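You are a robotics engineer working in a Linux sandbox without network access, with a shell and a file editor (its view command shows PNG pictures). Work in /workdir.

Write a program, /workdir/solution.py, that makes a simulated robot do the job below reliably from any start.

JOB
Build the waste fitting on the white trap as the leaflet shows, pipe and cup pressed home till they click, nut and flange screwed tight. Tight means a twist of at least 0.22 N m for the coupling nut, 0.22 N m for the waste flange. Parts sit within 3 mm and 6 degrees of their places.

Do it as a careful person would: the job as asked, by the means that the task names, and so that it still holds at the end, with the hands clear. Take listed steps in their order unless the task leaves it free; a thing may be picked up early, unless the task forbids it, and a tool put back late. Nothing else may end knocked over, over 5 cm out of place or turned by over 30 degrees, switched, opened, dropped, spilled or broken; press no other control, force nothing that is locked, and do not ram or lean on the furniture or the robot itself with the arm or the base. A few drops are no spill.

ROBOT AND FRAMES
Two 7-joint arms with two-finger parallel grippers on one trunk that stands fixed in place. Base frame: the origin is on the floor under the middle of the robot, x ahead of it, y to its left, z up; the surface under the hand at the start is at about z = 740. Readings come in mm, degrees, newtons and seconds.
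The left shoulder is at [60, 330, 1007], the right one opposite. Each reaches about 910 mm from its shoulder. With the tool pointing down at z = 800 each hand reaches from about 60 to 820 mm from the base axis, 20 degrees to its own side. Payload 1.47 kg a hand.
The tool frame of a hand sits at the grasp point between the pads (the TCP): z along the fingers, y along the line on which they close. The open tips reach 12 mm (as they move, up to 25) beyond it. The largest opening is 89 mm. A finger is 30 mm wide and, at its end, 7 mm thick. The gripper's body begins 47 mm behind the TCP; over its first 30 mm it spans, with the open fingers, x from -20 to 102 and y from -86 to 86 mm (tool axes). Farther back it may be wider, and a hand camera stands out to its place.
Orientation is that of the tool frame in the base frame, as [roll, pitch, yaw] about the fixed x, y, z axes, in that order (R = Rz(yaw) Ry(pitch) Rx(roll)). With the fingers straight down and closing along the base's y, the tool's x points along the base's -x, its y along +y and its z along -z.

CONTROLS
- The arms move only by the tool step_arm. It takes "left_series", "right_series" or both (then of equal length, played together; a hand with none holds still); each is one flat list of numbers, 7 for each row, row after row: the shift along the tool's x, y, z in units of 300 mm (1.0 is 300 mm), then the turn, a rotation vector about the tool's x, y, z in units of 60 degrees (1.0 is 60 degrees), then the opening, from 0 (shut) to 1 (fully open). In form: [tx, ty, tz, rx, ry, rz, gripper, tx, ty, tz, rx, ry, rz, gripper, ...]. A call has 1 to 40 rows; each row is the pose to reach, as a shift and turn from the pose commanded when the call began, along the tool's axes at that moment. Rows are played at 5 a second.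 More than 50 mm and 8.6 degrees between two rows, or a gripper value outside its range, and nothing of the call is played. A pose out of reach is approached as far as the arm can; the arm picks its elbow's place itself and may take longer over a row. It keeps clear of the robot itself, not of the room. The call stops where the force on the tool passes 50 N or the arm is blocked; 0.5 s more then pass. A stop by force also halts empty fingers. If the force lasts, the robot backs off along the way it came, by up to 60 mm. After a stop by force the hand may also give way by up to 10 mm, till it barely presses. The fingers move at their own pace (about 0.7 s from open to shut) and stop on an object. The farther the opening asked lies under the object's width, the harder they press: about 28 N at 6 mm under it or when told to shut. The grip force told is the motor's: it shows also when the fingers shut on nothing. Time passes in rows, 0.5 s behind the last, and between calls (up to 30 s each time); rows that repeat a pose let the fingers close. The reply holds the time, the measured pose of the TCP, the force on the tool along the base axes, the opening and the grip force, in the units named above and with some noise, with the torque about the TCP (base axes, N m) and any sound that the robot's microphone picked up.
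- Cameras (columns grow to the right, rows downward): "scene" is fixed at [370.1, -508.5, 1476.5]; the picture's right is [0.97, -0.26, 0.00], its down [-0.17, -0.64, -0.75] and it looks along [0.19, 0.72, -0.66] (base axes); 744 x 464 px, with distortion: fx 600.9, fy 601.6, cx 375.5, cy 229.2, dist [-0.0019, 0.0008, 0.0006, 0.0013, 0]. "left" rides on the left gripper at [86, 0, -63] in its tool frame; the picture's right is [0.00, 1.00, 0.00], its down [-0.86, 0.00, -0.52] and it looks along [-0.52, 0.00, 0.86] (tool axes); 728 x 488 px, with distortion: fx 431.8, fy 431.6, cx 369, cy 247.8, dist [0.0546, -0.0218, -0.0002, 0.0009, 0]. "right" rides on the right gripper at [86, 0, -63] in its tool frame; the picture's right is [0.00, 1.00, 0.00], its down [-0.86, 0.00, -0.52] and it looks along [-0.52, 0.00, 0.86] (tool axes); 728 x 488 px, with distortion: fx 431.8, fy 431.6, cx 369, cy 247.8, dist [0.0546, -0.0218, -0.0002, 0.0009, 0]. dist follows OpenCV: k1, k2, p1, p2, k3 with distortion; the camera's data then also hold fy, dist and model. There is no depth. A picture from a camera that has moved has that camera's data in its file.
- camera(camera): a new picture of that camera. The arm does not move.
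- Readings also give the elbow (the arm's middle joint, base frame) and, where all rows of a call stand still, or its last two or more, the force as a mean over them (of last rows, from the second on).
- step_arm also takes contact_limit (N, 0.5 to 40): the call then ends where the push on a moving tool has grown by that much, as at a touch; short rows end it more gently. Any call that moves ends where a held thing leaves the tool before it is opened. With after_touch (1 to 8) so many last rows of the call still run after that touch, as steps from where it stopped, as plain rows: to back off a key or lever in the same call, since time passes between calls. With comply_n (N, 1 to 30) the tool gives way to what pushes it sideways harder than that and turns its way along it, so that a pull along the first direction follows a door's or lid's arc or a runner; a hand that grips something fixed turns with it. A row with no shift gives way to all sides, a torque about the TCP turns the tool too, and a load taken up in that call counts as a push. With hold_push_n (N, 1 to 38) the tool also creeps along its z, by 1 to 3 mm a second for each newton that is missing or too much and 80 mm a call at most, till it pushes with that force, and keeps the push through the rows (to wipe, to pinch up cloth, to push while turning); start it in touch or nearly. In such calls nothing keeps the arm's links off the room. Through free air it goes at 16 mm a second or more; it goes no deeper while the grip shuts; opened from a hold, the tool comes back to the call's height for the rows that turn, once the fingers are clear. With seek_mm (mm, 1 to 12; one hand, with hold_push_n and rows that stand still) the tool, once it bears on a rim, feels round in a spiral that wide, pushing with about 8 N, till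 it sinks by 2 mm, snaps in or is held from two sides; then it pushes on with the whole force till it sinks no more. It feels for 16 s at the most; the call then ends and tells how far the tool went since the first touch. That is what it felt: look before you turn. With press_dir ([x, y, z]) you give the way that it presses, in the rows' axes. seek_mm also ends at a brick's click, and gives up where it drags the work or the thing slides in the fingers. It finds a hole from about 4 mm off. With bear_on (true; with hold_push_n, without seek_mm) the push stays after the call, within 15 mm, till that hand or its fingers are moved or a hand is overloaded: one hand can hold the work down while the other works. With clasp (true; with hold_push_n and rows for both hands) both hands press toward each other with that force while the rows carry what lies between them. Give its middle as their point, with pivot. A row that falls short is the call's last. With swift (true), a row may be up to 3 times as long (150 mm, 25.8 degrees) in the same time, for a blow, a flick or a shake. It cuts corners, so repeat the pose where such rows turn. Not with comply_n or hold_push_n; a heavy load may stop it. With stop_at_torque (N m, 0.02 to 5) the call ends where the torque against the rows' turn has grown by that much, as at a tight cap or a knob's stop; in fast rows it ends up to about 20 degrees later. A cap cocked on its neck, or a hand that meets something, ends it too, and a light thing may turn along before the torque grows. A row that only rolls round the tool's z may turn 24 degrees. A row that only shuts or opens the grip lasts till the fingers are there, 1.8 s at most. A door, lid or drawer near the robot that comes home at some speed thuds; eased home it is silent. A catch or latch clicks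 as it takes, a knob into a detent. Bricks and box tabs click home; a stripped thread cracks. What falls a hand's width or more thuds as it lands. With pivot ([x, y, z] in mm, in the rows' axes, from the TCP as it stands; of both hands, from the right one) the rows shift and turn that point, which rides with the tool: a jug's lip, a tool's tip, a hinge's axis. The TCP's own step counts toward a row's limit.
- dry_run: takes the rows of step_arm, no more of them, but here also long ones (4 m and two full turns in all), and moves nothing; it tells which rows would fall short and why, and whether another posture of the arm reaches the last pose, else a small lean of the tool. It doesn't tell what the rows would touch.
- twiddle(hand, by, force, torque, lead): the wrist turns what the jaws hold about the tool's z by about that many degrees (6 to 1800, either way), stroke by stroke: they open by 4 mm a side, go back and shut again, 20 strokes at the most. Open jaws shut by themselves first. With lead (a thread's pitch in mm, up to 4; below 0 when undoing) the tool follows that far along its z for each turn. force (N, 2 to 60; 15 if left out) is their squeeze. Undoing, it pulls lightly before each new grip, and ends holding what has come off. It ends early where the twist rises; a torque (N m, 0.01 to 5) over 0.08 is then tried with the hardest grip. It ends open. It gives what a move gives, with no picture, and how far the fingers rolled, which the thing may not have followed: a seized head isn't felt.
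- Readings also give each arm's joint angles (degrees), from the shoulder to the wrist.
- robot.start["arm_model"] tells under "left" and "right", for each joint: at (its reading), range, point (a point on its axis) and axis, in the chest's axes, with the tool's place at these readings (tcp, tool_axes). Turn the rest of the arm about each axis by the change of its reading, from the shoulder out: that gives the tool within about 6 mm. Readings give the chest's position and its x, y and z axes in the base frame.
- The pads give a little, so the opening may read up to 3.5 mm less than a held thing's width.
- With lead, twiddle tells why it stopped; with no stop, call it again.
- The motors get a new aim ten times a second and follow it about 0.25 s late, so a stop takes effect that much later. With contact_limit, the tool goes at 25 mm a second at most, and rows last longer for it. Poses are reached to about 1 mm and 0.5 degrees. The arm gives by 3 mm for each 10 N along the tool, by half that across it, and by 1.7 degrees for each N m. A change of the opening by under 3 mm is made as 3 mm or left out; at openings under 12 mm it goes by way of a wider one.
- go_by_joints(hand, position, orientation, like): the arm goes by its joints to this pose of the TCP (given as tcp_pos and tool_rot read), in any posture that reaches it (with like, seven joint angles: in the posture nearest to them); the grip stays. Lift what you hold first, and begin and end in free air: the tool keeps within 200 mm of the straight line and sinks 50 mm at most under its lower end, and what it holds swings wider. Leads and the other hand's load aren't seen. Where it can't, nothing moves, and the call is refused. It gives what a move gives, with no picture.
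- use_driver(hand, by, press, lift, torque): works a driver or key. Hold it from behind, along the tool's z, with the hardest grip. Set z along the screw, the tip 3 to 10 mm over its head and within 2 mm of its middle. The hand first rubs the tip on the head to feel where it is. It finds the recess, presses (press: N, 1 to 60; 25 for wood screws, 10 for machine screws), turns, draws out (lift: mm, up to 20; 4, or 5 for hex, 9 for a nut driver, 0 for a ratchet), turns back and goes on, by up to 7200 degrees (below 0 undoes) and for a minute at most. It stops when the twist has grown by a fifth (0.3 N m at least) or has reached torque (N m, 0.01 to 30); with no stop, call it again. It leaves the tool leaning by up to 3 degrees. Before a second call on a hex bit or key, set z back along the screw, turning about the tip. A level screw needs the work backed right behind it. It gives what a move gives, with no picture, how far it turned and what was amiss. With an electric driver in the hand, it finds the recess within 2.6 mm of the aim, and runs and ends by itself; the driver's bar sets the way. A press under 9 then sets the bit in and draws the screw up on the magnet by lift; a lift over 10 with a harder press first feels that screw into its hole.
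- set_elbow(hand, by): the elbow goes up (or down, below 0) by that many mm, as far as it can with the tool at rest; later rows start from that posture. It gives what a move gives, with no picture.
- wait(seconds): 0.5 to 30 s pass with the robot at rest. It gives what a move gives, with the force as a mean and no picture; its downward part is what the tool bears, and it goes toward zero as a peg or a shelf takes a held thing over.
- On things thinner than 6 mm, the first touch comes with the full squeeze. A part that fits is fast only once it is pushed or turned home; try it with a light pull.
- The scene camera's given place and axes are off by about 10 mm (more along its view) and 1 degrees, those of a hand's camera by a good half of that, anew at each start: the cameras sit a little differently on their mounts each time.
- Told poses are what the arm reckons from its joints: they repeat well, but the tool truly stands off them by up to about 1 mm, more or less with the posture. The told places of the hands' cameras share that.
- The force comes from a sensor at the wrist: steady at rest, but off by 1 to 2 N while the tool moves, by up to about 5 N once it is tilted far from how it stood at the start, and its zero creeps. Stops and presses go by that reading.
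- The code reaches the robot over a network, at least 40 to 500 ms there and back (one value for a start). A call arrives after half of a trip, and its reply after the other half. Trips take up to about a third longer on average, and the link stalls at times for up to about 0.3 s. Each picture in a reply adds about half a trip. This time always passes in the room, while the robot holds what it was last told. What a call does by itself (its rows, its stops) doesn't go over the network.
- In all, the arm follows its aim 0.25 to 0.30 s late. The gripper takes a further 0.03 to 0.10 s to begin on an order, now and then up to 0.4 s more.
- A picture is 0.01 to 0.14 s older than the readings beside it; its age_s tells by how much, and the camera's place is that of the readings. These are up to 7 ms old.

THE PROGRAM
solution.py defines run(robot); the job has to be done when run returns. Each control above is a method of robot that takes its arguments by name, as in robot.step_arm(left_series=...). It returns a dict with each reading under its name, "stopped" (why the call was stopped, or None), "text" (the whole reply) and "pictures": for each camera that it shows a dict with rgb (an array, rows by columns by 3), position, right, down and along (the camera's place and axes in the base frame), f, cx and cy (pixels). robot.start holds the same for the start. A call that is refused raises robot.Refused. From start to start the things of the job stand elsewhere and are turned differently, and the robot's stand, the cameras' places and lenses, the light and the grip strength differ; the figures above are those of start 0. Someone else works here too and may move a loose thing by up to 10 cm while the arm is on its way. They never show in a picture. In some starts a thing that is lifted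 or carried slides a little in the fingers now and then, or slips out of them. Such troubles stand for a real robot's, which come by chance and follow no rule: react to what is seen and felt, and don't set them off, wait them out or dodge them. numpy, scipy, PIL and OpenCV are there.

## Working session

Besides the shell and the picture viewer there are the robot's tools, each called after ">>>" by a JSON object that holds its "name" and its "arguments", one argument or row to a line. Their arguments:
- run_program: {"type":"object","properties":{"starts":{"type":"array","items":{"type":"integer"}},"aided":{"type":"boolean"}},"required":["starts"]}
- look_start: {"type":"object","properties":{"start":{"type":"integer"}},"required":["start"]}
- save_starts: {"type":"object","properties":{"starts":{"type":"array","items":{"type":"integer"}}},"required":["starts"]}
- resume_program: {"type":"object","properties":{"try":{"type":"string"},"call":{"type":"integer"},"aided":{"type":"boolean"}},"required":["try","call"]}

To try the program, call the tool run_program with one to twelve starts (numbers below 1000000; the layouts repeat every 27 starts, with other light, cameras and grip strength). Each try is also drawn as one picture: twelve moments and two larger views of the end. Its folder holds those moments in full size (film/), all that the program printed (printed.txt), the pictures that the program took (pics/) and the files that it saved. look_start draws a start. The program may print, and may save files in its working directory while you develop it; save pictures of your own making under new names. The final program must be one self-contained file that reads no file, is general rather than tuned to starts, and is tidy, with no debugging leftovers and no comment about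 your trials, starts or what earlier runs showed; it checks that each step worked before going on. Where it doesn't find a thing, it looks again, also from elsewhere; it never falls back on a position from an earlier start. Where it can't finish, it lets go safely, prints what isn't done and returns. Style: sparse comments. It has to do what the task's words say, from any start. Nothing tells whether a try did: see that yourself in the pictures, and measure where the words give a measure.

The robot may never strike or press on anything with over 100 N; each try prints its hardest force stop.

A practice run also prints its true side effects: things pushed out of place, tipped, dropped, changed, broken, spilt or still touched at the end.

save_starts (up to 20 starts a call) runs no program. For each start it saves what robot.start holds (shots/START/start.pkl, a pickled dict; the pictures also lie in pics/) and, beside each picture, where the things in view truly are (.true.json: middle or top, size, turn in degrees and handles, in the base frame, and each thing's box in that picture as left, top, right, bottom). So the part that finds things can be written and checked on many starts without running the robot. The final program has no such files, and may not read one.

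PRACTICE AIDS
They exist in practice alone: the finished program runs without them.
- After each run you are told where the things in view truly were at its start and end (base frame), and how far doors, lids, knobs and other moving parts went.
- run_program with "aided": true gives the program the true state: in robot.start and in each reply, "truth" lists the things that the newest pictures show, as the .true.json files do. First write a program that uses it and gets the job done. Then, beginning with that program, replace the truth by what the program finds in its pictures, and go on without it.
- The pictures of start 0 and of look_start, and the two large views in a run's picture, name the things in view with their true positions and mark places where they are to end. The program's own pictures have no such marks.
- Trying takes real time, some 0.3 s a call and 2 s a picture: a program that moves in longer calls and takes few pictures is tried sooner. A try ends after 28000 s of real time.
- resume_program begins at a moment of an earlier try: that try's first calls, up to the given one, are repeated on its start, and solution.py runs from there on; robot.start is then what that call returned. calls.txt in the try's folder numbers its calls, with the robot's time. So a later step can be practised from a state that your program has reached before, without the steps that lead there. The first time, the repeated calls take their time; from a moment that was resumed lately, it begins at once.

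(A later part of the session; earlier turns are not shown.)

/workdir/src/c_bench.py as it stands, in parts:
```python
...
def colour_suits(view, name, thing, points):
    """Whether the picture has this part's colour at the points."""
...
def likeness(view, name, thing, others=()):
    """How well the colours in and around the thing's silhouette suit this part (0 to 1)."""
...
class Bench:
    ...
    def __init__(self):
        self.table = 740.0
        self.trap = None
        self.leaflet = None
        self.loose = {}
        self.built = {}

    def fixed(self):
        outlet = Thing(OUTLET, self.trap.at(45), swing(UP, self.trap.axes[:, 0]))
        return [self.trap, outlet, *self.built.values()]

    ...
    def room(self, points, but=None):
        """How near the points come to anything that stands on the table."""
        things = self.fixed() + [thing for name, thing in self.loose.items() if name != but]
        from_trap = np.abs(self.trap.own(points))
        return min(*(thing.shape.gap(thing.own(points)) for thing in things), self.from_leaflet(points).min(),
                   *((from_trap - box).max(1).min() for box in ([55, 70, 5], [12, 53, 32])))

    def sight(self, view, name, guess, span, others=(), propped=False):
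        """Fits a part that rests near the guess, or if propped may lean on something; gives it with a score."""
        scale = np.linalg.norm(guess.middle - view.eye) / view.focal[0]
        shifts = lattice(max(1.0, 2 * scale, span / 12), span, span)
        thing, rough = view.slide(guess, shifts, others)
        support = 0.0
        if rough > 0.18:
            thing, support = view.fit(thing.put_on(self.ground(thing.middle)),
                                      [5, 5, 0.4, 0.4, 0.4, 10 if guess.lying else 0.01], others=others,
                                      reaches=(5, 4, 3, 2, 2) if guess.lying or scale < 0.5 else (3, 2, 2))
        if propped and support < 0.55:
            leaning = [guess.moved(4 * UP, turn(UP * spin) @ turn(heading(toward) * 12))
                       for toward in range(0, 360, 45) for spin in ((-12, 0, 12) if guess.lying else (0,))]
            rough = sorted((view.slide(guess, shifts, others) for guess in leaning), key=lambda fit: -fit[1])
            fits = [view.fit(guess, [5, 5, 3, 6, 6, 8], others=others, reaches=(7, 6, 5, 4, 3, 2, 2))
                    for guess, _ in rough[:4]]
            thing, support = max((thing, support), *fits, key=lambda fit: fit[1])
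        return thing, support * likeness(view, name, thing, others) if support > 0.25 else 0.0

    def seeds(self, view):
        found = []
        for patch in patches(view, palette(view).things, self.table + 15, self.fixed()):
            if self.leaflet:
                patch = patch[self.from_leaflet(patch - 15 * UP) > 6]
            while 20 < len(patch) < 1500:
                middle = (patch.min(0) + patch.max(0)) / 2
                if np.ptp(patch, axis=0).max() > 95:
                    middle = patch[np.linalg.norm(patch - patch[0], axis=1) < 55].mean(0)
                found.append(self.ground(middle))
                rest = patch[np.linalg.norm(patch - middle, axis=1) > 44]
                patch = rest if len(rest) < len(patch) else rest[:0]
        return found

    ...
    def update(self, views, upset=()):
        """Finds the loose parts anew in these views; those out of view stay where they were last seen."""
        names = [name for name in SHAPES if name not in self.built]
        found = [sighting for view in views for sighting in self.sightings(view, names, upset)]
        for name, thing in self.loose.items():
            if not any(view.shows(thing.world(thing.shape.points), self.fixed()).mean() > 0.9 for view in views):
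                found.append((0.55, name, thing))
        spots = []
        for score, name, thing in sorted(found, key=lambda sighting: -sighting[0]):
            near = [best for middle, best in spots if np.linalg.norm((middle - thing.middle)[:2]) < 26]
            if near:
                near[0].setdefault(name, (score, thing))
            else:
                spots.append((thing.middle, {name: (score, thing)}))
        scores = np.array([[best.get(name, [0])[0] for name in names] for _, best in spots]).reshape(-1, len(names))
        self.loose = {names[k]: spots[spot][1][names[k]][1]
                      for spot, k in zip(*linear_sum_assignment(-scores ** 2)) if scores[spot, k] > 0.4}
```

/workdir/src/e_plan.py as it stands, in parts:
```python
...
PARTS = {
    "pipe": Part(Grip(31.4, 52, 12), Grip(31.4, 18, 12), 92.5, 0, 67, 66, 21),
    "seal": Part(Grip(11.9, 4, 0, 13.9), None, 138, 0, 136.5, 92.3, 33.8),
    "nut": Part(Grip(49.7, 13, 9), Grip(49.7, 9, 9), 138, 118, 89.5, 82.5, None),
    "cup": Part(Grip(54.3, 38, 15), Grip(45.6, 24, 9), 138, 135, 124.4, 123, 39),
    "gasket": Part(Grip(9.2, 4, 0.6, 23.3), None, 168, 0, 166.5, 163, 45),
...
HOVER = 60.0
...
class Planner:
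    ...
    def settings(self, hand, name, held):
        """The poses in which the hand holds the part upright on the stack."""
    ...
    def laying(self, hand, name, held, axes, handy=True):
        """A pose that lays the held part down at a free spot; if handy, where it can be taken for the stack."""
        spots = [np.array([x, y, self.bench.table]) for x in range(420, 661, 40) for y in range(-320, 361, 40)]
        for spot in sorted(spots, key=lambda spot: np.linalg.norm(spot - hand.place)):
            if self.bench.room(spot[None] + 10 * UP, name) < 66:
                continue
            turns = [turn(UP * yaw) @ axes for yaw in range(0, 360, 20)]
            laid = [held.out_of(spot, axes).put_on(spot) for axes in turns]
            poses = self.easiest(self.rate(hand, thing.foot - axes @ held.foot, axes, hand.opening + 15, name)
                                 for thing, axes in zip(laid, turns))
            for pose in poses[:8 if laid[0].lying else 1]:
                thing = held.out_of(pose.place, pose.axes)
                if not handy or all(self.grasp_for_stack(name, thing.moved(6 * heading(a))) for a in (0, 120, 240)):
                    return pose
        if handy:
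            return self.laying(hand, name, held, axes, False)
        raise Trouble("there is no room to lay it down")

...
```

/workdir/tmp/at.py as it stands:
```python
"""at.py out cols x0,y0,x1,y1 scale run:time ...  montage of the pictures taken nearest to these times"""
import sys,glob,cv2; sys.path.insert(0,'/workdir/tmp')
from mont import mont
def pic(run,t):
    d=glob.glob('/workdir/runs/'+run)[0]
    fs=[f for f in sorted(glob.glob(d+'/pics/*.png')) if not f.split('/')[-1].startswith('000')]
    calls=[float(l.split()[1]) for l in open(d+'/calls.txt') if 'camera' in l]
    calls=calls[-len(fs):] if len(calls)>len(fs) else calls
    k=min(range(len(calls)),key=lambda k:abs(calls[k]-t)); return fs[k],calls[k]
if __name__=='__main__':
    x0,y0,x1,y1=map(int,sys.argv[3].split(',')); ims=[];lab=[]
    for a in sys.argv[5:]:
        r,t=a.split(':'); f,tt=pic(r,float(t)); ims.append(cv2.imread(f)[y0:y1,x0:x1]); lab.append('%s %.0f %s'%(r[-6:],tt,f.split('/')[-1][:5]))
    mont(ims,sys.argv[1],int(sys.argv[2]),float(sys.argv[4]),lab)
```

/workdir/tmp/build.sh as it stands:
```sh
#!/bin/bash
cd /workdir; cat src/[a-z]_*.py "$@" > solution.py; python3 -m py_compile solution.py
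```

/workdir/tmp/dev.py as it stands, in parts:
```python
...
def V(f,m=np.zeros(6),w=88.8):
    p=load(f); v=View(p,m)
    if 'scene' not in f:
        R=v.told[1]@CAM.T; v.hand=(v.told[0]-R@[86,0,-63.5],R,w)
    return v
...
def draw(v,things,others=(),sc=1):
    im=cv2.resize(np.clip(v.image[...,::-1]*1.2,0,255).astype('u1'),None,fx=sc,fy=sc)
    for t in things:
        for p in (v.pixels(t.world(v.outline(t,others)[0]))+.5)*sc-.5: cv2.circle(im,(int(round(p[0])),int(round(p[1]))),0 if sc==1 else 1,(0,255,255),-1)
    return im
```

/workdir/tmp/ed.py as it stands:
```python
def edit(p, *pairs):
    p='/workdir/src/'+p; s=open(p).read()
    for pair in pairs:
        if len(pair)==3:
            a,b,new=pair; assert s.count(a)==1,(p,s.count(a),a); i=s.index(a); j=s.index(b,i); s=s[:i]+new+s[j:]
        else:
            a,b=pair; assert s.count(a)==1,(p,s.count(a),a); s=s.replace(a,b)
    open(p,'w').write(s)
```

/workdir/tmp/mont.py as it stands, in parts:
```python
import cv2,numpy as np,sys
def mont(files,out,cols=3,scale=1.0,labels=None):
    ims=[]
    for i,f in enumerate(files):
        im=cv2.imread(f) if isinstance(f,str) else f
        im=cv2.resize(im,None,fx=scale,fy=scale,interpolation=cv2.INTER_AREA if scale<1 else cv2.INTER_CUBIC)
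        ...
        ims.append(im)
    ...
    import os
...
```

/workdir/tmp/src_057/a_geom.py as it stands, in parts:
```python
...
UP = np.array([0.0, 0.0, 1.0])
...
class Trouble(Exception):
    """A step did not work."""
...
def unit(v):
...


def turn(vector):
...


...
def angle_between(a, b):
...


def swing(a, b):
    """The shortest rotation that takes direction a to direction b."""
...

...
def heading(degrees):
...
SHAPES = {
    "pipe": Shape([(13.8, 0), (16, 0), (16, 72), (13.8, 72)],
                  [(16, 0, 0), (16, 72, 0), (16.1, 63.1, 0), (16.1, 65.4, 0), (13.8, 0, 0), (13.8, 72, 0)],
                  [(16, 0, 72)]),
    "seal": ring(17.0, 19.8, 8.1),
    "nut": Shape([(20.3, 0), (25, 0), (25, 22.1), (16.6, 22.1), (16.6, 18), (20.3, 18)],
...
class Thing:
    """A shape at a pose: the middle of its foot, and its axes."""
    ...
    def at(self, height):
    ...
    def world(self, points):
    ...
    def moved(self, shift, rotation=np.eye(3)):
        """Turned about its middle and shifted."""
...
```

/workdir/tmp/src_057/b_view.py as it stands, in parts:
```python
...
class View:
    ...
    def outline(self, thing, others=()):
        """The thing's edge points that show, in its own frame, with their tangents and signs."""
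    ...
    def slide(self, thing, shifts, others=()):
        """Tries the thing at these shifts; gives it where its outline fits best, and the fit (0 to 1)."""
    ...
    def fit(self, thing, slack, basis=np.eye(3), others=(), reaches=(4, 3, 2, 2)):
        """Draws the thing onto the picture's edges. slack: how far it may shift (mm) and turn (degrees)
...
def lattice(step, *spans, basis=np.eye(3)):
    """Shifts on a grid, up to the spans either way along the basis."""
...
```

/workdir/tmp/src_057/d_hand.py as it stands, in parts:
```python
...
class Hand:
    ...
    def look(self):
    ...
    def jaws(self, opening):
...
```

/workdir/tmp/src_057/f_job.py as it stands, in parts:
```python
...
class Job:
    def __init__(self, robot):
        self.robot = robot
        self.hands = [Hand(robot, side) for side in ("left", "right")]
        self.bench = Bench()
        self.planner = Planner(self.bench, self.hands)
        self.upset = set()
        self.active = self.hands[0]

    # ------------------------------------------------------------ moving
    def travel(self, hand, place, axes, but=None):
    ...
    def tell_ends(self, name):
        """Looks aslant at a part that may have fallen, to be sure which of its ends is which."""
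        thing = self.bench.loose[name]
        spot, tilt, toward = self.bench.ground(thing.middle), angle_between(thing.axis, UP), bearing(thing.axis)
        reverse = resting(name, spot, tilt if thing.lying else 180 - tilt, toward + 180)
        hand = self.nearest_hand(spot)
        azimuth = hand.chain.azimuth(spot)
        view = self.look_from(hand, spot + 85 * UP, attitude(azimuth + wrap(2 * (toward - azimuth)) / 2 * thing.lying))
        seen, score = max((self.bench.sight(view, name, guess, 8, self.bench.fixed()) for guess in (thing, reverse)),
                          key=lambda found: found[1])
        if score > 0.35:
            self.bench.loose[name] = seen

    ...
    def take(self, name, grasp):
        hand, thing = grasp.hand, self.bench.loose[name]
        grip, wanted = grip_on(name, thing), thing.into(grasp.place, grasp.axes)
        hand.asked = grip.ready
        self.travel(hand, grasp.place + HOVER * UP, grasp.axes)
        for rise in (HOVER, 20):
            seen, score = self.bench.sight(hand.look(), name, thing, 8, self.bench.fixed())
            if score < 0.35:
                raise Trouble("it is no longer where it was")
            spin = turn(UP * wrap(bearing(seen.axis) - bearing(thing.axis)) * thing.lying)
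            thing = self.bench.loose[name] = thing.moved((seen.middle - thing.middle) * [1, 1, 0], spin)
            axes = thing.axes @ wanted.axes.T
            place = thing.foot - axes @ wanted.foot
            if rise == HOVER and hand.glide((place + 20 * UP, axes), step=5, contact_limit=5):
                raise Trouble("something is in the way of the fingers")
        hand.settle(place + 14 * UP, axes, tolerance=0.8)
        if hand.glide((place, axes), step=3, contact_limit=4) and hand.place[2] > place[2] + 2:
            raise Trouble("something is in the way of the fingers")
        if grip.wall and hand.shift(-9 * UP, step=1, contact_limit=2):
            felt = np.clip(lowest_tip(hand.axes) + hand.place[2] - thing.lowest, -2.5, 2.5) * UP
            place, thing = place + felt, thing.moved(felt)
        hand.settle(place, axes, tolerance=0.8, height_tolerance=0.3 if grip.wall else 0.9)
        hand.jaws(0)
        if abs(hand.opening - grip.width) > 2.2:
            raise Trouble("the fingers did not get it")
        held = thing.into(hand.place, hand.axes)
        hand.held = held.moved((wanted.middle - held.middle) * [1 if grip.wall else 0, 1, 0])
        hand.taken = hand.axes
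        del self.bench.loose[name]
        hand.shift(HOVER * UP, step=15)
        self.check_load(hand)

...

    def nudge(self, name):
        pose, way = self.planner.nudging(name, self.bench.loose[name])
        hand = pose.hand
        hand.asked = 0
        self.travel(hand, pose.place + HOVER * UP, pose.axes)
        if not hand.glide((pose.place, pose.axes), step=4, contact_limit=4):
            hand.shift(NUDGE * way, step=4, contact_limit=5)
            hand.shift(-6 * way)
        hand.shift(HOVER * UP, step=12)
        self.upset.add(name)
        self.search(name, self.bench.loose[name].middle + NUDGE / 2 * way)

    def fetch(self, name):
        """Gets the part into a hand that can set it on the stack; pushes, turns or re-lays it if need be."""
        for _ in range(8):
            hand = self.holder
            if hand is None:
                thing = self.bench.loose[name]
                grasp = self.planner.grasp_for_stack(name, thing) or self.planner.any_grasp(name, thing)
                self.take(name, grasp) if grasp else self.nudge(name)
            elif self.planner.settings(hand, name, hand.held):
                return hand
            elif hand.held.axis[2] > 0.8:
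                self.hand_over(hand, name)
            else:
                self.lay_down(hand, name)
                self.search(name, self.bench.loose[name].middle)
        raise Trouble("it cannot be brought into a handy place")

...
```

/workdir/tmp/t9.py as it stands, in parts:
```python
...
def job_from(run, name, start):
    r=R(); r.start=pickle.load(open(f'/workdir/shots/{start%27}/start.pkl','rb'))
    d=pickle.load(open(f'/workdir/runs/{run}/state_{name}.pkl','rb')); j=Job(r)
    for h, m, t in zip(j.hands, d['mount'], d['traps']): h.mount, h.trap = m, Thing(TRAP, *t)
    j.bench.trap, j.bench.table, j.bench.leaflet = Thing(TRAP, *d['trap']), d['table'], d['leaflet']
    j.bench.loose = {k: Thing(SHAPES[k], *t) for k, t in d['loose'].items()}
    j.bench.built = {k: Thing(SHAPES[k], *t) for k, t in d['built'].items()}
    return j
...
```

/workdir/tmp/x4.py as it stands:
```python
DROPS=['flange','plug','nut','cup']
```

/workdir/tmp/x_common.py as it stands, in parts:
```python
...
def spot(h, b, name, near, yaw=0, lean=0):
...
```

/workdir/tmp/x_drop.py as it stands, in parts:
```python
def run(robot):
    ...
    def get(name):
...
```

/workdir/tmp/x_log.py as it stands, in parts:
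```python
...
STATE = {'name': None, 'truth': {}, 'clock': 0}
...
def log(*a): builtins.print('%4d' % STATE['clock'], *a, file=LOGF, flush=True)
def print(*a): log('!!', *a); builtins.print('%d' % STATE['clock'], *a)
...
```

View /workdir/tmp/m.png

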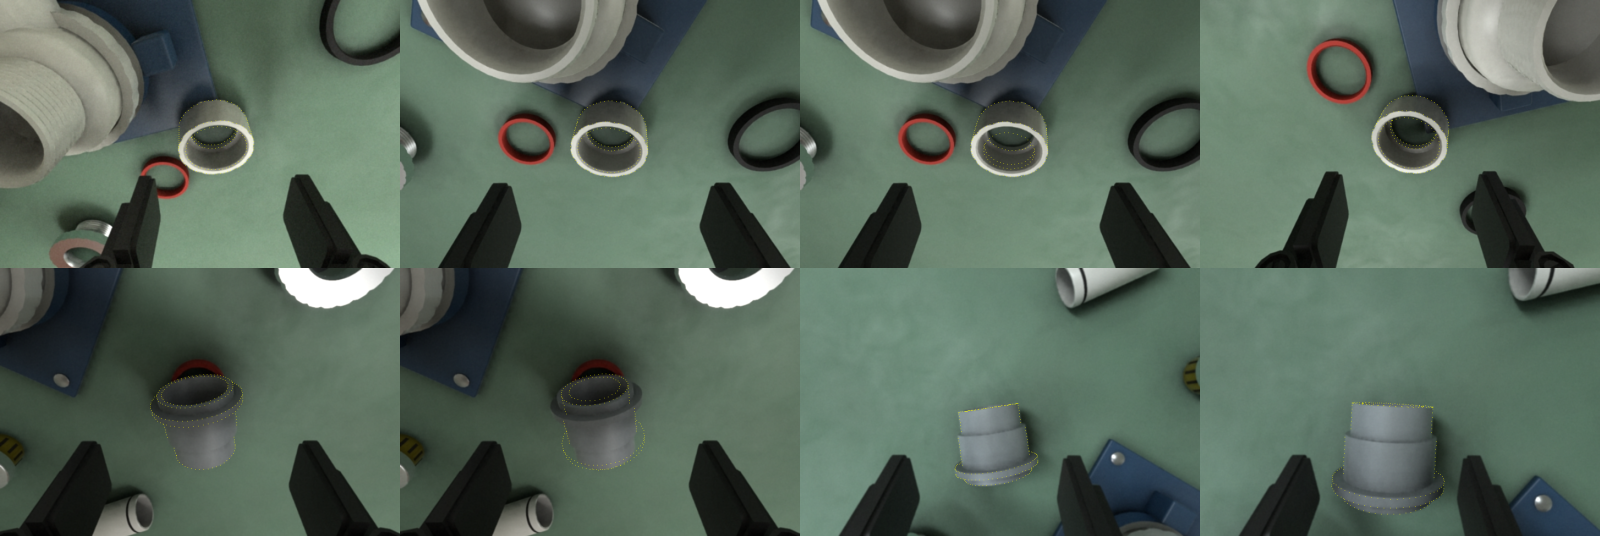

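```bash
cd /workdir/tmp && python - <<'E'
from ed import edit
edit('c_bench.py', ('''        self.loose = {}
''','''        self.loose = {}
        self.last_seen = {}
'''),
('''    def sight(self, view''','''    def is_free(self, spot, name):
        """Whether the part can be laid there, clear also of where the others were last seen."""
        others = [middle for other, middle in self.last_seen.items() if other != name and other not in self.built]
        return self.room(spot[None] + 10 * UP, name) >= 66 and all(np.linalg.norm(m - spot) > 80 for m in others)

    def sight(self, view'''),
('''if scores[spot, k] > 0.4}''','''if scores[spot, k] > 0.4}
        self.last_seen.update((name, thing.middle) for name, thing in self.loose.items())'''))
edit('e_plan.py', ('''            if self.bench.room(spot[None] + 10 * UP, name) < 66:''','''            if not self.bench.is_free(spot, name):'''))
edit('f_job.py', ('''        seen, score = max((self.bench.sight(view, name, guess, 8, self.bench.fixed()) for guess in (thing, reverse)),
                          key=lambda found: found[1])
''','''        found = [self.bench.sight(view, name, guess, 8, self.bench.fixed(), True) for guess in (thing, reverse)]
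        seen, score = max(found, key=lambda sighting: sighting[1])
'''),
('''self.bench.sight(hand.look(), name, thing, 8, self.bench.fixed())''','''self.bench.sight(hand.look(), name, thing, 8, self.bench.fixed(), name in self.upset)'''),
('''        hand.asked = grip.ready
        self.travel(hand, grasp.place + HOVER * UP, grasp.axes)
''','''        hand.asked = grip.ready
        self.misses += 1
        self.travel(hand, grasp.place + HOVER * UP, grasp.axes)
'''),
('''        hand.held = held.moved((wanted.middle - held.middle) * [1 if grip.wall else 0, 1, 0])
        hand.taken = hand.axes
''','''        held = held.moved(0, swing(held.axis, unit(held.axis * [1, 0, 1])))
        hand.held = held.moved((wanted.at(grip.at) - held.at(grip.at)) * [1 if grip.wall else 0, 1, 0])
        hand.taken, self.misses = hand.axes, 0
'''),
('''                self.take(name, grasp) if grasp else self.nudge(name)
''','''                if grasp and self.misses < 3:
                    self.take(name, grasp)
                else:
                    self.nudge(name)
'''),
('''    def nudge(self, name):
''','''    def nudge(self, name):
        self.misses = 0
'''),
('''        self.upset = set()
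''','''        self.upset = set()
        self.misses = 0
'''))
E
grep -h -B3 -A2 'slipped' ../runs/05[57]*/log.txt | grep -v 'touch' | cut -c1-125
```

```text
 126 take left [599.6 214.8 769.4] [-143.   45.    0.] effort 191
 144   load [-0.8  0.2  0.2] turn 0.5 [0.77, 0.77] w 31.7 err [ 0.6  0.4 -0.6] tilt 90/90
 146   >> ['stopped in row 4 (left hand): the held thing left the tool']
 146 !! pipe: it slipped out of the fingers
 156   repose [ 50.  32. -30.  84.  16.  68. -10.]
 161   stack None 0.16 
--
 459 == gasket
 459 take left [645.6 211.9 768.2] [-15.  -0.   0.] effort 10
 482   >> ['stopped in row 4 (left hand): the held thing left the tool']
 482 !! gasket: it slipped out of the fingers
 491   stack None 0.26 
 494 loose gasket(592,204) plug(721,-92) flange(672,-195)
--
 499   shut w 8.7 low corner 3.4 [ 0.6 -0.4  0.1]
 501   >> ['stopped in row 4 (left hand): the held thing left the tool']
 501 !! gasket: it slipped out of the fingers
 512   stack None 0.38 
 520 loose gasket(693,-17) flange(496,97) plug(619,-108)
--
 750   shut w 40.1 low corner 15.6 [ 0.4  0.4 -0.5]
 752   load [-0.9  0.1 -1. ] turn 0.8 [0.69, 0.71] w 40.1 err [ 0.   0.7 -1.1] tilt 1/0
 756   >> ['heard: thud', 'stopped in row 12 (left hand): the held thing left the tool']
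 756 !! plug: it slipped out of the fingers
 765   stack None 0.28 
 769 loose 
--
 816 take right [ 544.2 -301.4  779.5] [ 0. -0.  0.] effort 0
 829   shut w 30.4 low corner 15.6 [ 0.3 -0.3 -0.7]
 830   >> ['stopped in row 4 (right hand): the held thing left the tool']
 830 !! plug: it slipped out of the fingers
 842   stack None 0.25 
 847 loose plug(531,-284,t180 b11)
--
 526 take right [ 639.4 -266.5  771.6] [ 0. 10.  0.] effort 50
 544   shut w 58.5 low corner 9.2 [-0.7  0.2 -0.2]
 546   >> ['stopped in row 4 (right hand): the held thing left the tool']
 546 !! flange: it slipped out of the fingers
 557   stack None 0.29 
 562 loose flange(639,-268) plug(654,-135)
--
 715   shut w 39.6 low corner 13.1 [-0.7 -0.2  0.1]
 717   load [-2.3  0.1  1.3] turn 1.7 [0.62, 0.72] w 39.6 err [-2.1 -1.  -2.5] tilt 2/0
 721   >> ['heard: thud', 'stopped in row 11 (right hand): the held thing left the tool']
 721 !! plug: it slipped out of the fingers
 729   stack None 0.24 
 737 loose 
--
 464   shut w 9.2 low corner 3.8 [ 0.   0.3 -0.3]
 466   load [-0.5  0.1  0.5] turn 0.5 [0.74, 0.74] w 9.2 err [-1.3 -1.  -0.2] tilt 1/0
 469   >> ['heard: thud', 'stopped in row 10 (right hand): the held thing left the tool']
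 469 !! gasket: it slipped out of the fingers
 477   stack None 0.33 
 481 loose plug(715,-178) flange(703,-384)
--
 687   shut w 39.1 low corner 14.8 [-0.1  0.4  0.2]
 689   load [-0.8  0.2 -0. ] turn 1.0 [0.68, 0.59] w 39.1 err [-2.  -0.7 -0.5] tilt 1/0
 692   >> ['heard: thud', 'stopped in row 10 (right hand): the held thing left the tool']
 692 !! plug: it slipped out of the fingers
 700   stack None 0.28 
 704 loose 
--
 732   shut w 30.3 low corner 14.8 [0.  0.2 0.1]
 733   load [-0.1 -0.  -0.3] turn 1.4 [0.57, 0.63] w 30.3 err [-0.7 -0.8 -0.3] tilt 179/180
 735   >> ['heard: thud', 'stopped in row 6 (right hand): the held thing left the tool']
 735 !! plug: it slipped out of the fingers
 745   stack None 0.26 
 750 loose plug(688,-313,t180 b-7)
```

```bash
cd /workdir && cat > tmp/x_over.py <<'E'

_set_on = Job.set_on
RNG = {}
def _dropping(j, hand, name):
    rng = RNG.setdefault('rng', np.random.default_rng(int(abs(j.hands[0].mount[0] * 1e4))))
    if name not in RNG and rng.random() < CHANCE.get(name, 0):
        RNG[name] = 1
        axes = j.planner.settings(hand, name, hand.held)[0].axes
        off = rng.uniform(3, 18) * heading(rng.uniform(0, 360))
        axes = turn(heading(rng.uniform(0, 360)) * rng.uniform(0, 12)) @ axes
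        j.travel(hand, hand.trap.at(PARTS[name].meets + 25) + off - axes @ hand.held.foot, axes)
        log('STAGED', name, off)
        hand.held = None; hand.jaws(hand.opening + (9 if PARTS[name].grip.wall else 20)); hand.jaws(hand.asked); hand.look()
        t = STATE['truth'].get(name); log('landed', t and (np.array(t['centre']) - hand.trap.foot, t['tilt']))
        builtins.print('staged', name, t and ((np.array(t['centre']) - hand.trap.foot).round(), t['tilt']))
        hand.jaws(0)
        raise Trouble('staged drop')
    RNG[name] = 1
    return _set_on(j, hand, name)
Job.set_on = _dropping
E
echo "CHANCE=dict(pipe=.25,seal=.25,nut=.5,cup=.5,gasket=.5,flange=.7,plug=1)" > tmp/x4.py; sed -i 's/^        hand.jaws(0)$/        hand.shift(15 * UP); hand.jaws(0)/' tmp/x_over.py; tmp/build.sh tmp/x_log.py tmp/x4.py tmp/x_over.py
```

```text
(no output)
```

>>> {"name": "run_program", "arguments": {
  "starts": [93,94,95,96,97,98],
  "aided": true
}}

```text
start 93: the program ran to its end; ended at 481 s after 272 calls; force stops 0; side effects: none; picture: runs/059_start93/film.png
truly, at the start (base frame, mm): pipe seal middle [685.0, 281.0, 744.0], turned 79.0 degrees; waste gasket middle [561.0, -95.0, 744.0], turned 105.0 degrees; basin plug middle [643.0, -42.0, 755.0], turned -70.0 degrees; tail pipe middle [538.0, 141.0, 756.0], turned 142.0 degrees; coupling nut middle [754.0, 262.0, 751.0], turned -166.0 degrees; waste cup middle [555.0, 251.0, 762.0], turned 152.0 degrees; waste flange middle [443.0, -75.0, 754.0], turned -75.0 degrees
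truly, at the end (base frame, mm): waste gasket middle [561.0, -95.0, 744.0], turned 105.0 degrees; basin plug middle [643.0, -42.0, 755.0], turned -70.0 degrees; tail pipe middle [650.0, 100.0, 842.0], turned 133.0 degrees; coupling nut middle [650.0, 100.0, 840.0], turned 136.0 degrees; waste cup middle [555.0, 251.0, 762.0], turned 152.0 degrees; waste flange middle [443.0, -75.0, 754.0], turned -75.0 degrees
staged nut (array([  0.,  -1., 128.]), 22)
264 nut: staged drop
335 nut: it is no longer where it was
481 nut: it is not to be found
481 not fitted: nut, cup, gasket, flange, plug

start 94: the program ran to its end; ended at 627 s after 332 calls; force stops 0; side effects: none; picture: runs/059_start94/film.png
truly, at the start (base frame, mm): pipe seal middle [455.0, 342.0, 744.0], turned 70.0 degrees; waste gasket middle [519.0, -9.0, 744.0], turned -168.0 degrees; basin plug middle [577.0, -182.0, 755.0], turned 87.0 degrees; tail pipe middle [757.0, 410.0, 756.0], turned -56.0 degrees; coupling nut middle [677.0, 300.0, 751.0], turned -116.0 degrees; waste cup middle [563.0, 245.0, 762.0], turned 139.0 degrees; waste flange middle [672.0, -42.0, 754.0], turned 155.0 degrees
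truly, at the end (base frame, mm): waste gasket middle [601.0, 100.0, 908.0], turned -143.0 degrees; basin plug middle [577.0, -182.0, 755.0], turned 87.0 degrees; tail pipe middle [600.0, 100.0, 842.0], turned 46.0 degrees; coupling nut middle [600.0, 100.0, 833.0], turned -132.0 degrees; waste cup middle [600.0, 100.0, 886.0], turned 130.0 degrees; waste flange middle [599.0, 95.0, 921.0], turned 166.0 degrees
staged flange (array([ -1.,  -5., 181.]), 35)
537 flange: staged drop
626 flange: it is not to be found
626 not fitted: flange, plug

start 95: the program ran to its end; ended at 574 s after 280 calls; force stops 0; side effects: none; picture: runs/059_start95/film.png
truly, at the start (base frame, mm): pipe seal middle [496.0, 194.0, 744.0], turned 169.0 degrees; waste gasket middle [693.0, 47.0, 744.0], turned 70.0 degrees; basin plug middle [751.0, -102.0, 755.0], turned -120.0 degrees; tail pipe middle [416.0, 197.0, 756.0], turned -91.0 degrees; coupling nut middle [482.0, 81.0, 751.0], turned 17.0 degrees; waste cup middle [638.0, -98.0, 762.0], turned -113.0 degrees; waste flange middle [587.0, -215.0, 754.0], turned -28.0 degrees
truly, at the end (base frame, mm): waste gasket middle [693.0, 47.0, 744.0], turned 70.0 degrees; basin plug middle [751.0, -102.0, 755.0], turned -120.0 degrees; tail pipe middle [600.0, 150.0, 842.0], turned 150.0 degrees; coupling nut middle [600.0, 150.0, 833.0], turned 130.0 degrees; waste flange middle [587.0, -215.0, 754.0], turned -28.0 degrees
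staged nut (array([-317.,   50.,   11.]), 0)
282 nut: staged drop
staged cup (array([ 63., 477.,  25.]), 78)
488 cup: staged drop
573 cup: it is not to be found
573 not fitted: cup, gasket, flange, plug

start 96: the program ran to its end; ended at 795 s after 430 calls; force stops 0; side effects: none; picture: runs/059_start96/film.png
truly, at the start (base frame, mm): pipe seal middle [552.0, -9.0, 744.0], turned -93.0 degrees; waste gasket middle [634.0, -167.0, 744.0], turned 172.0 degrees; basin plug middle [673.0, -285.0, 755.0], turned 38.0 degrees; tail pipe middle [747.0, 221.0, 756.0], turned -139.0 degrees; coupling nut middle [550.0, -82.0, 751.0], turned -116.0 degrees; waste cup middle [684.0, 138.0, 762.0], turned -172.0 degrees; waste flange middle [439.0, -32.0, 754.0], turned -65.0 degrees
truly, at the end (base frame, mm): waste gasket middle [650.0, -1.0, 908.0], turned -153.0 degrees; basin plug middle [650.0, -1.0, 916.0], turned 82.0 degrees; tail pipe middle [650.0, 0.0, 842.0], turned 75.0 degrees; coupling nut middle [650.0, 0.0, 833.0], turned -77.0 degrees; waste cup middle [650.0, 0.0, 886.0], turned 177.0 degrees; waste flange middle [650.0, 0.0, 906.0], turned -157.0 degrees
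188 seal: it slipped out of the fingers
staged nut (array([  1.,  -0., 100.]), 0)
319 nut: staged drop
staged gasket None
505 gasket: staged drop
staged flange (array([  1.,  -0., 172.]), 0)
664 flange: staged drop
staged plug (array([ -1.,  -3., 187.]), 27)
778 plug: staged drop
795 the waste fitting is built

start 97: the program ran to its end; ended at 1002 s after 502 calls; force stops 0; side effects: none; picture: runs/059_start97/film.png
truly, at the start (base frame, mm): pipe seal middle [547.0, 158.0, 744.0], turned 41.0 degrees; waste gasket middle [449.0, 133.0, 744.0], turned 42.0 degrees; basin plug middle [644.0, -276.0, 755.0], turned 136.0 degrees; tail pipe middle [359.0, 85.0, 756.0], turned 4.0 degrees; coupling nut middle [557.0, 263.0, 751.0], turned 122.0 degrees; waste cup middle [593.0, -173.0, 762.0], turned 167.0 degrees; waste flange middle [499.0, -25.0, 754.0], turned 41.0 degrees
truly, at the end (base frame, mm): waste gasket middle [600.0, 49.0, 908.0], turned 46.0 degrees; basin plug middle [600.0, 49.0, 916.0], turned 56.0 degrees; tail pipe middle [600.0, 50.0, 842.0], turned -61.0 degrees; coupling nut middle [600.0, 50.0, 833.0], turned 101.0 degrees; waste cup middle [600.0, 50.0, 886.0], turned -96.0 degrees; waste flange middle [600.0, 50.0, 906.0], turned 7.0 degrees
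staged cup (array([  45., -186.,   26.]), 78)
420 cup: staged drop
473 cup: it slipped out of the fingers
staged flange (array([ -0.,   1., 172.]), 0)
649 flange: staged drop
761 plug: it slipped out of the fingers
796 plug: it slipped out of the fingers
893 plug: it slipped out of the fingers
931 plug: it slipped out of the fingers
1001 the waste fitting is built

start 98: the program ran to its end; ended at 728 s after 362 calls; force stops 0; side effects: none; picture: runs/059_start98/film.png
truly, at the start (base frame, mm): pipe seal middle [485.0, 70.0, 744.0], turned 94.0 degrees; waste gasket middle [391.0, -205.0, 744.0], turned -110.0 degrees; basin plug middle [761.0, -301.0, 755.0], turned -52.0 degrees; tail pipe middle [476.0, 226.0, 756.0], turned 159.0 degrees; coupling nut middle [526.0, -122.0, 751.0], turned -108.0 degrees; waste cup middle [669.0, 214.0, 762.0], turned -155.0 degrees; waste flange middle [624.0, -138.0, 754.0], turned 152.0 degrees
truly, at the end (base frame, mm): waste gasket middle [600.0, 50.0, 908.0], turned -126.0 degrees; basin plug middle [761.0, -301.0, 755.0], turned -52.0 degrees; tail pipe middle [600.0, 50.0, 842.0], turned -56.0 degrees; coupling nut middle [600.0, 50.0, 833.0], turned -99.0 degrees; waste cup middle [600.0, 50.0, 886.0], turned -164.0 degrees; waste flange middle [605.0, 53.0, 922.0], turned 171.0 degrees
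staged gasket (array([  52., -127.,    5.]), 0)
502 gasket: staged drop
staged flange (array([  5.,   3., 183.]), 36)
633 flange: staged drop
727 flange: it is not to be found
727 not fitted: flange, plug
```

```bash
cd /workdir && for s in 93 94 95; do tac runs/059_start$s/log.txt | sed '/STAGED/q' | tac | grep -v repose | cut -c1-150; echo; done; cd tmp; python at.py m.png 4 0,0,728,488 0.55 059_start93:270 059_start93:277 059_start94:541 059_start94:546 059_start98:637 059_start98:642 059_start95:520 059_start95:550
```

```text
 258 STAGED nut [1.4 3.2 0. ]
 261 landed (array([  0.3,  -0.6, 128.4]), 22)
 264 !! nut: staged drop
 273   stack None 0.31 
 279 loose gasket(563,-96) cup(552,250) plug(644,-41) flange(438,-74)
 289 loose gasket(563,-95) cup(552,249) flange(444,-77) plug(644,-41)
 320 loose gasket(563,-94) cup(556,251) plug(641,-42) flange(441,-74) nut(618,173,t90 b-17)
 332 == nut
 332 take left [618.2 173.7 778.2] [-17.  10.   0.] effort 74
 335 !! nut: it is no longer where it was
 339 loose cup(553,250) gasket(563,-94) plug(641,-42) flange(441,-74)
 348 loose gasket(564,-94) cup(554,250) plug(645,-41) flange(441,-74)
 378 loose gasket(557,-93) cup(556,251) flange(441,-74) plug(641,-41) nut(618,172,t90 b-14)
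 391 == nut
 408 loose cup(553,250) gasket(557,-93) flange(441,-74) plug(641,-41)
 419 loose gasket(564,-94) cup(554,250) plug(645,-40) flange(445,-76)
 449 loose cup(556,251) gasket(557,-93) plug(641,-41) flange(438,-74)
 481 loose gasket(556,-96) plug(645,-40) cup(556,251) flange(445,-76)
 481 !! nut: it is not to be found
 481 !! not fitted: nut, cup, gasket, flange, plug

 531 STAGED flange [ -2.6 -10.7   0. ]
 534 landed (array([ -0.6,  -5.2, 181. ]), 35)
 537 !! flange: staged drop
 546   stack None 0.24 
 550 loose plug(576,-181)
 559 loose plug(576,-181)
 593 loose plug(576,-181)
 626 loose plug(576,-181)
 626 !! flange: it is not to be found
 626 !! not fitted: flange, plug

 482 STAGED cup [-6.6  7.4  0. ]
 483   >> ['heard: thud']
 485 landed (array([ 63.5, 477.1,  25.4]), 78)
 488 !! cup: staged drop
 497   stack None 0.14 
 501 loose gasket(694,47) flange(589,-214) plug(753,-102)
 510 loose gasket(694,47) flange(589,-214) plug(753,-102)
 542 loose gasket(695,46) flange(587,-213) plug(753,-102)
 573 loose gasket(695,46) flange(586,-213) plug(752,-101)
 573 !! cup: it is not to be found
 573 !! not fitted: cup, gasket, flange, plug
```

View /workdir/tmp/m.png

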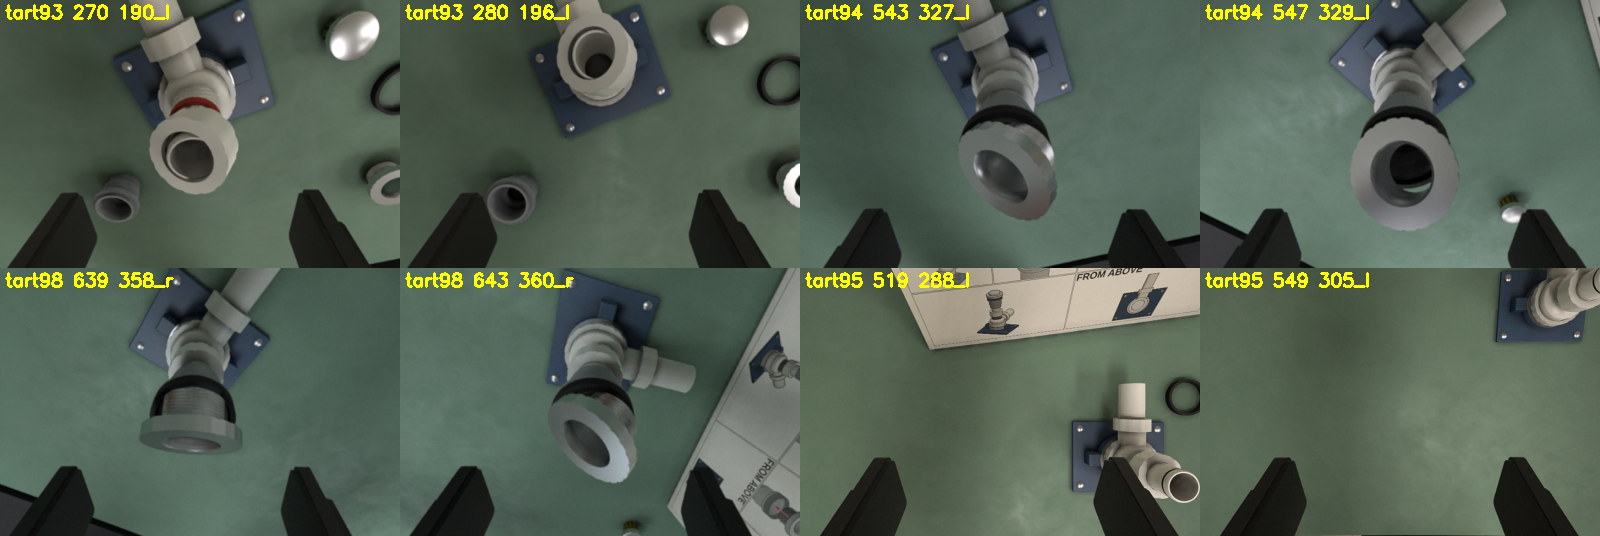

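```bash
cd /workdir/tmp && python - <<'E'
from ed import edit
edit('c_bench.py', ('''    def seeds(self''','''    def perched(self, view, name, top):
        """The part as it lies askew on top of the stack, with a score."""
        shape, others = SHAPES[name], self.fixed()
        upright = Thing(shape, top - 6 * UP)
        gaze = unit(upright.middle - view.eye)
        shifts = np.vstack([lattice(1, 13, 13, basis=swing(UP, gaze)) + farther * gaze for farther in (-14, 0, 14)])
        tilts = [(0, 0), (180, 0), *product((15, 30, 45, 70, 100, 130, 160), range(0, 360, 30))]
        rough = sorted((view.slide(upright.moved(0, turn(heading(toward) * tilt)), shifts, others)
                        for tilt, toward in tilts), key=lambda fit: -fit[1])
        fits = [view.fit(guess, [5, 5, 8, 8, 8, 8], others=others, reaches=(8, 7, 6, 5, 4, 3, 2, 2))
                for guess, _ in rough[:12]]
        return max(fits, key=lambda fit: fit[1])

    def seeds(self'''))
E
cat > t14.py <<'E'
from t9 import *
from at import pic
def case(run,t,name,state):
    j=job_from(run,state,int(run.split('start')[1])); f,_=pic(run,t); h=j.hands['right' in f]
    if name!=state: j.bench.built[state]=Thing(SHAPES[state],j.bench.trap.at(PARTS[state].home))
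    v=V(f,h.mount); t0=time.time(); th,sc=j.bench.perched(v,name,h.trap.at(PARTS[name].meets))
    print(run,t,name,(th.middle-h.trap.foot).round(),round(angle_between(th.axis,UP)),'sup %.2f like %.2f'%(sc,likeness(v,name,th,j.bench.fixed())),colour_suits(v,name,th,th.world(th.shape.top)),len(v.outline(th,j.bench.fixed())[0]),'%.1fs'%(time.time()-t0))
    return draw(v,[th],j.bench.fixed())
if __name__=='__main__':
    ims=[case('059_start93',t,'nut','nut') for t in (270,273,280)]+[case('059_start94',t,'flange','flange') for t in (543,547,550)]+[case('059_start98',t,'flange','flange') for t in (639,643,647)]
    ims+=[case('059_start95',t,'cup','cup') for t in (494,501)]+[case('059_start97',770,'plug','plug')]
    mont(ims,'m.png',4,0.55)
E
python t14.py
```

```text
059_start93 270 nut [  0.  -0. 128.] 22 sup 0.82 like 0.70 True 159 3.1s
059_start93 273 nut [  0.   0. 128.] 22 sup 0.81 like 0.70 True 162 3.1s
059_start93 280 nut [  1.   1. 129.] 23 sup 0.75 like 0.62 True 171 3.3s
059_start94 543 flange [ -3.  -3. 171.] 33 sup 0.37 like 0.76 True 135 3.5s
059_start94 547 flange [ -1.  -5. 181.] 35 sup 0.83 like 0.81 True 154 3.5s
059_start94 550 flange [ -1.  -5. 181.] 35 sup 0.71 like 0.93 True 108 2.8s
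059_start98 639 flange [  3.  -2. 162.] 135 sup 0.39 like 0.74 True 109 3.6s
059_start98 643 flange [  5.   2. 181.] 36 sup 0.74 like 0.98 True 168 3.4s
059_start98 647 flange [  5.   2. 181.] 36 sup 0.74 like 0.98 True 168 3.6s
059_start95 494 cup [ -0.   5. 134.] 160 sup 0.30 like 0.40 True 184 3.6s
059_start95 501 cup [ -5.   0. 143.] 177 sup 0.48 like 0.71 True 169 3.0s
059_start97 770 plug [  3.   6. 174.] 166 sup 0.61 like 0.39 True 51 1.5s
```

View /workdir/tmp/m.png

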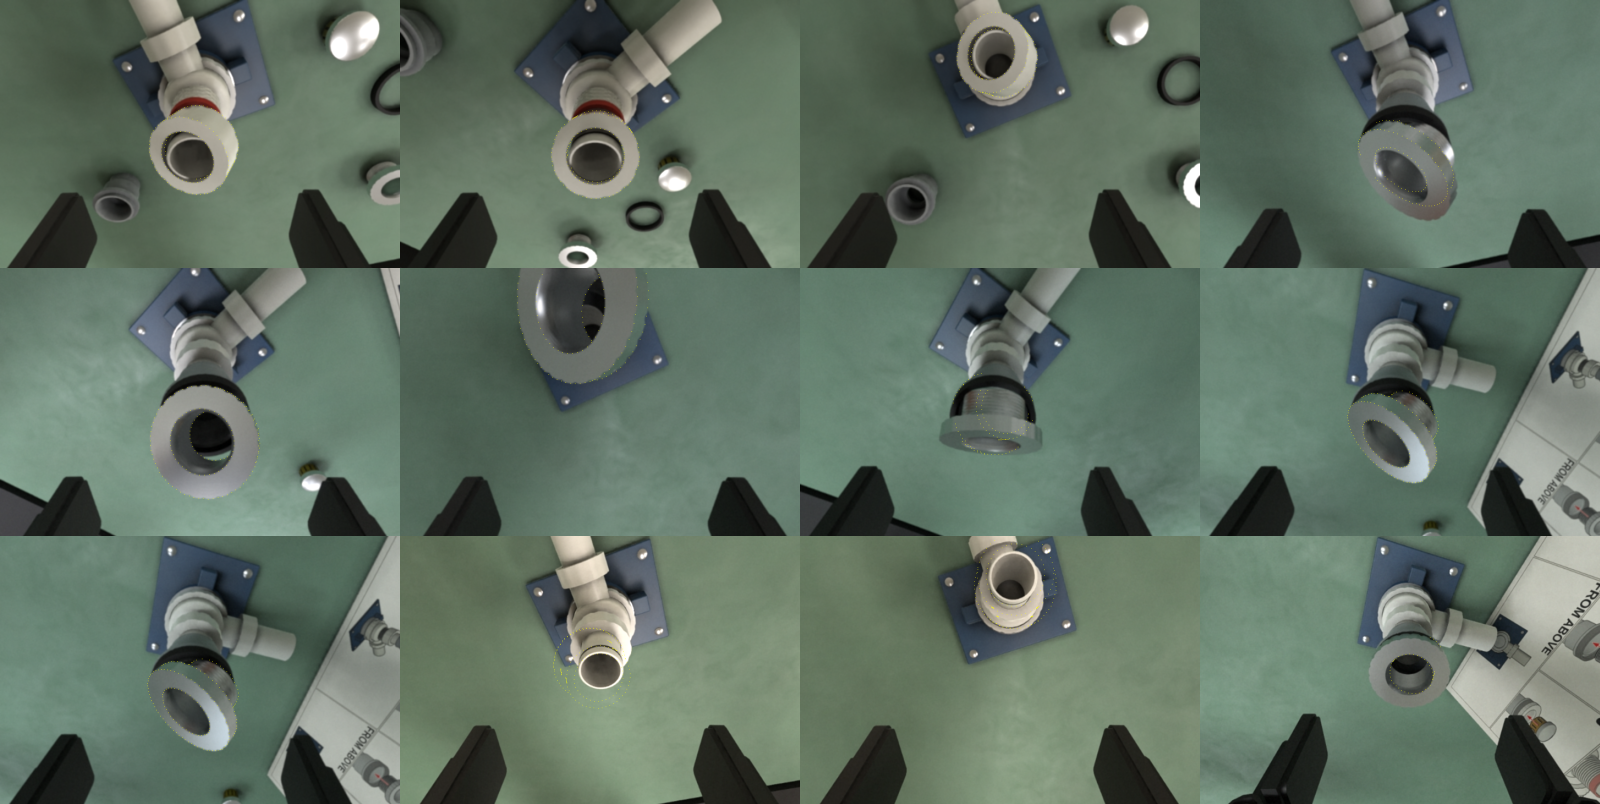

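```bash
cd /workdir/tmp && python - <<'E'
from ed import edit
edit('c_bench.py', ('    def perched(self','    def seeds(self','''    def perched(self, views, name, top):
        """The part as it lies askew on top of the stack, with a score: its fit in the worst of the views."""
        upright, others = Thing(SHAPES[name], top - 6 * UP), self.fixed()
        tilts = [(0, 0), (180, 0), *product((15, 30, 45, 70, 100, 130, 160), range(0, 360, 30))]
        found = []
        for view in views:
            gaze = unit(upright.middle - view.eye)
            shifts = np.vstack([lattice(1, 13, 13, basis=swing(UP, gaze)) + ahead * gaze for ahead in (-14, 0, 14)])
            rough = sorted((view.slide(upright.moved(0, turn(heading(toward) * tilt)), shifts, others)
                            for tilt, toward in tilts), key=lambda fit: -fit[1])
            for guess, _ in rough[:12]:
                thing = view.fit(guess, [5, 5, 8, 8, 8, 8], others=others, reaches=(8, 7, 6, 5, 4, 3, 2, 2))[0]
                fits = [each.fit(thing, [1, 1, 1, 1, 1, 1], others=others)[1] for each in views]
                sunk = len(view.outline(thing, others)[0]) < 0.6 * len(view.outline(thing)[0])
                if not sunk and colour_suits(view, name, thing, thing.world(thing.shape.top)):
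                    found.append((thing, min(fits)))
        return max(found, key=lambda fit: fit[1], default=(None, 0.0))

'''))
E
cat > t14.py <<'E'
from t9 import *
from at import pic
import re
from multiprocessing import Pool
def case(a):
    run,t,name=a
    j=job_from(run,name,int(run.split('start')[1])); d='/workdir/runs/'+run
    fs=[f for f in sorted(glob.glob(d+'/pics/*.png')) if not f.split('/')[-1].startswith('000')]
    k=fs.index(pic(run,t+0.3)[0]); h=j.hands['right' in fs[k]]
    vs=[V(f,h.mount) for f in fs[k-1:k+1]]; th,sc=j.bench.perched(vs,name,h.trap.at(PARTS[name].meets))
    return '%s %s %s %.2f %s'%(run[-7:],t,name,sc,th and sc>0.4 and ((th.middle-h.trap.foot).round(),round(angle_between(th.axis,UP))))
cases=[]
for d in sorted(glob.glob('/workdir/runs/05[579]_*')):
    for l in open(d+'/log.txt'):
        if l[5:7]=='==': name=l[8:].strip()
        if 'stack None' in l: cases.append((d.split('/')[-1],int(l[:4]),name))
with Pool(2) as p: print('\n'.join(p.map(case,cases)))
E
OMP_NUM_THREADS=1 python t14.py
```

```text
start78 161 pipe 0.29 False
start80 491 gasket 0.00 None
start81 512 gasket 0.00 None
start81 765 plug 0.27 False
start81 842 plug 0.20 False
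start82 557 flange 0.29 False
start82 729 plug 0.30 False
start85 477 gasket 0.00 None
start85 700 plug 0.22 False
start85 745 plug 0.20 False
start93 273 nut 0.81 (array([  0.,   0., 128.]), 22)
start94 546 flange 0.69 (array([ -1.,  -5., 181.]), 35)
start95 291 nut 0.27 False
start95 497 cup 0.25 False
start96 196 seal 0.00 None
start96 515 gasket 0.00 None
start97 430 cup 0.29 False
start97 484 cup 0.25 False
start97 769 plug 0.25 False
start97 806 plug 0.24 False
start97 905 plug 0.21 False
start97 945 plug 0.29 False
start98 512 gasket 0.00 None
start98 642 flange 0.74 (array([  5.,   2., 181.]), 36)
```

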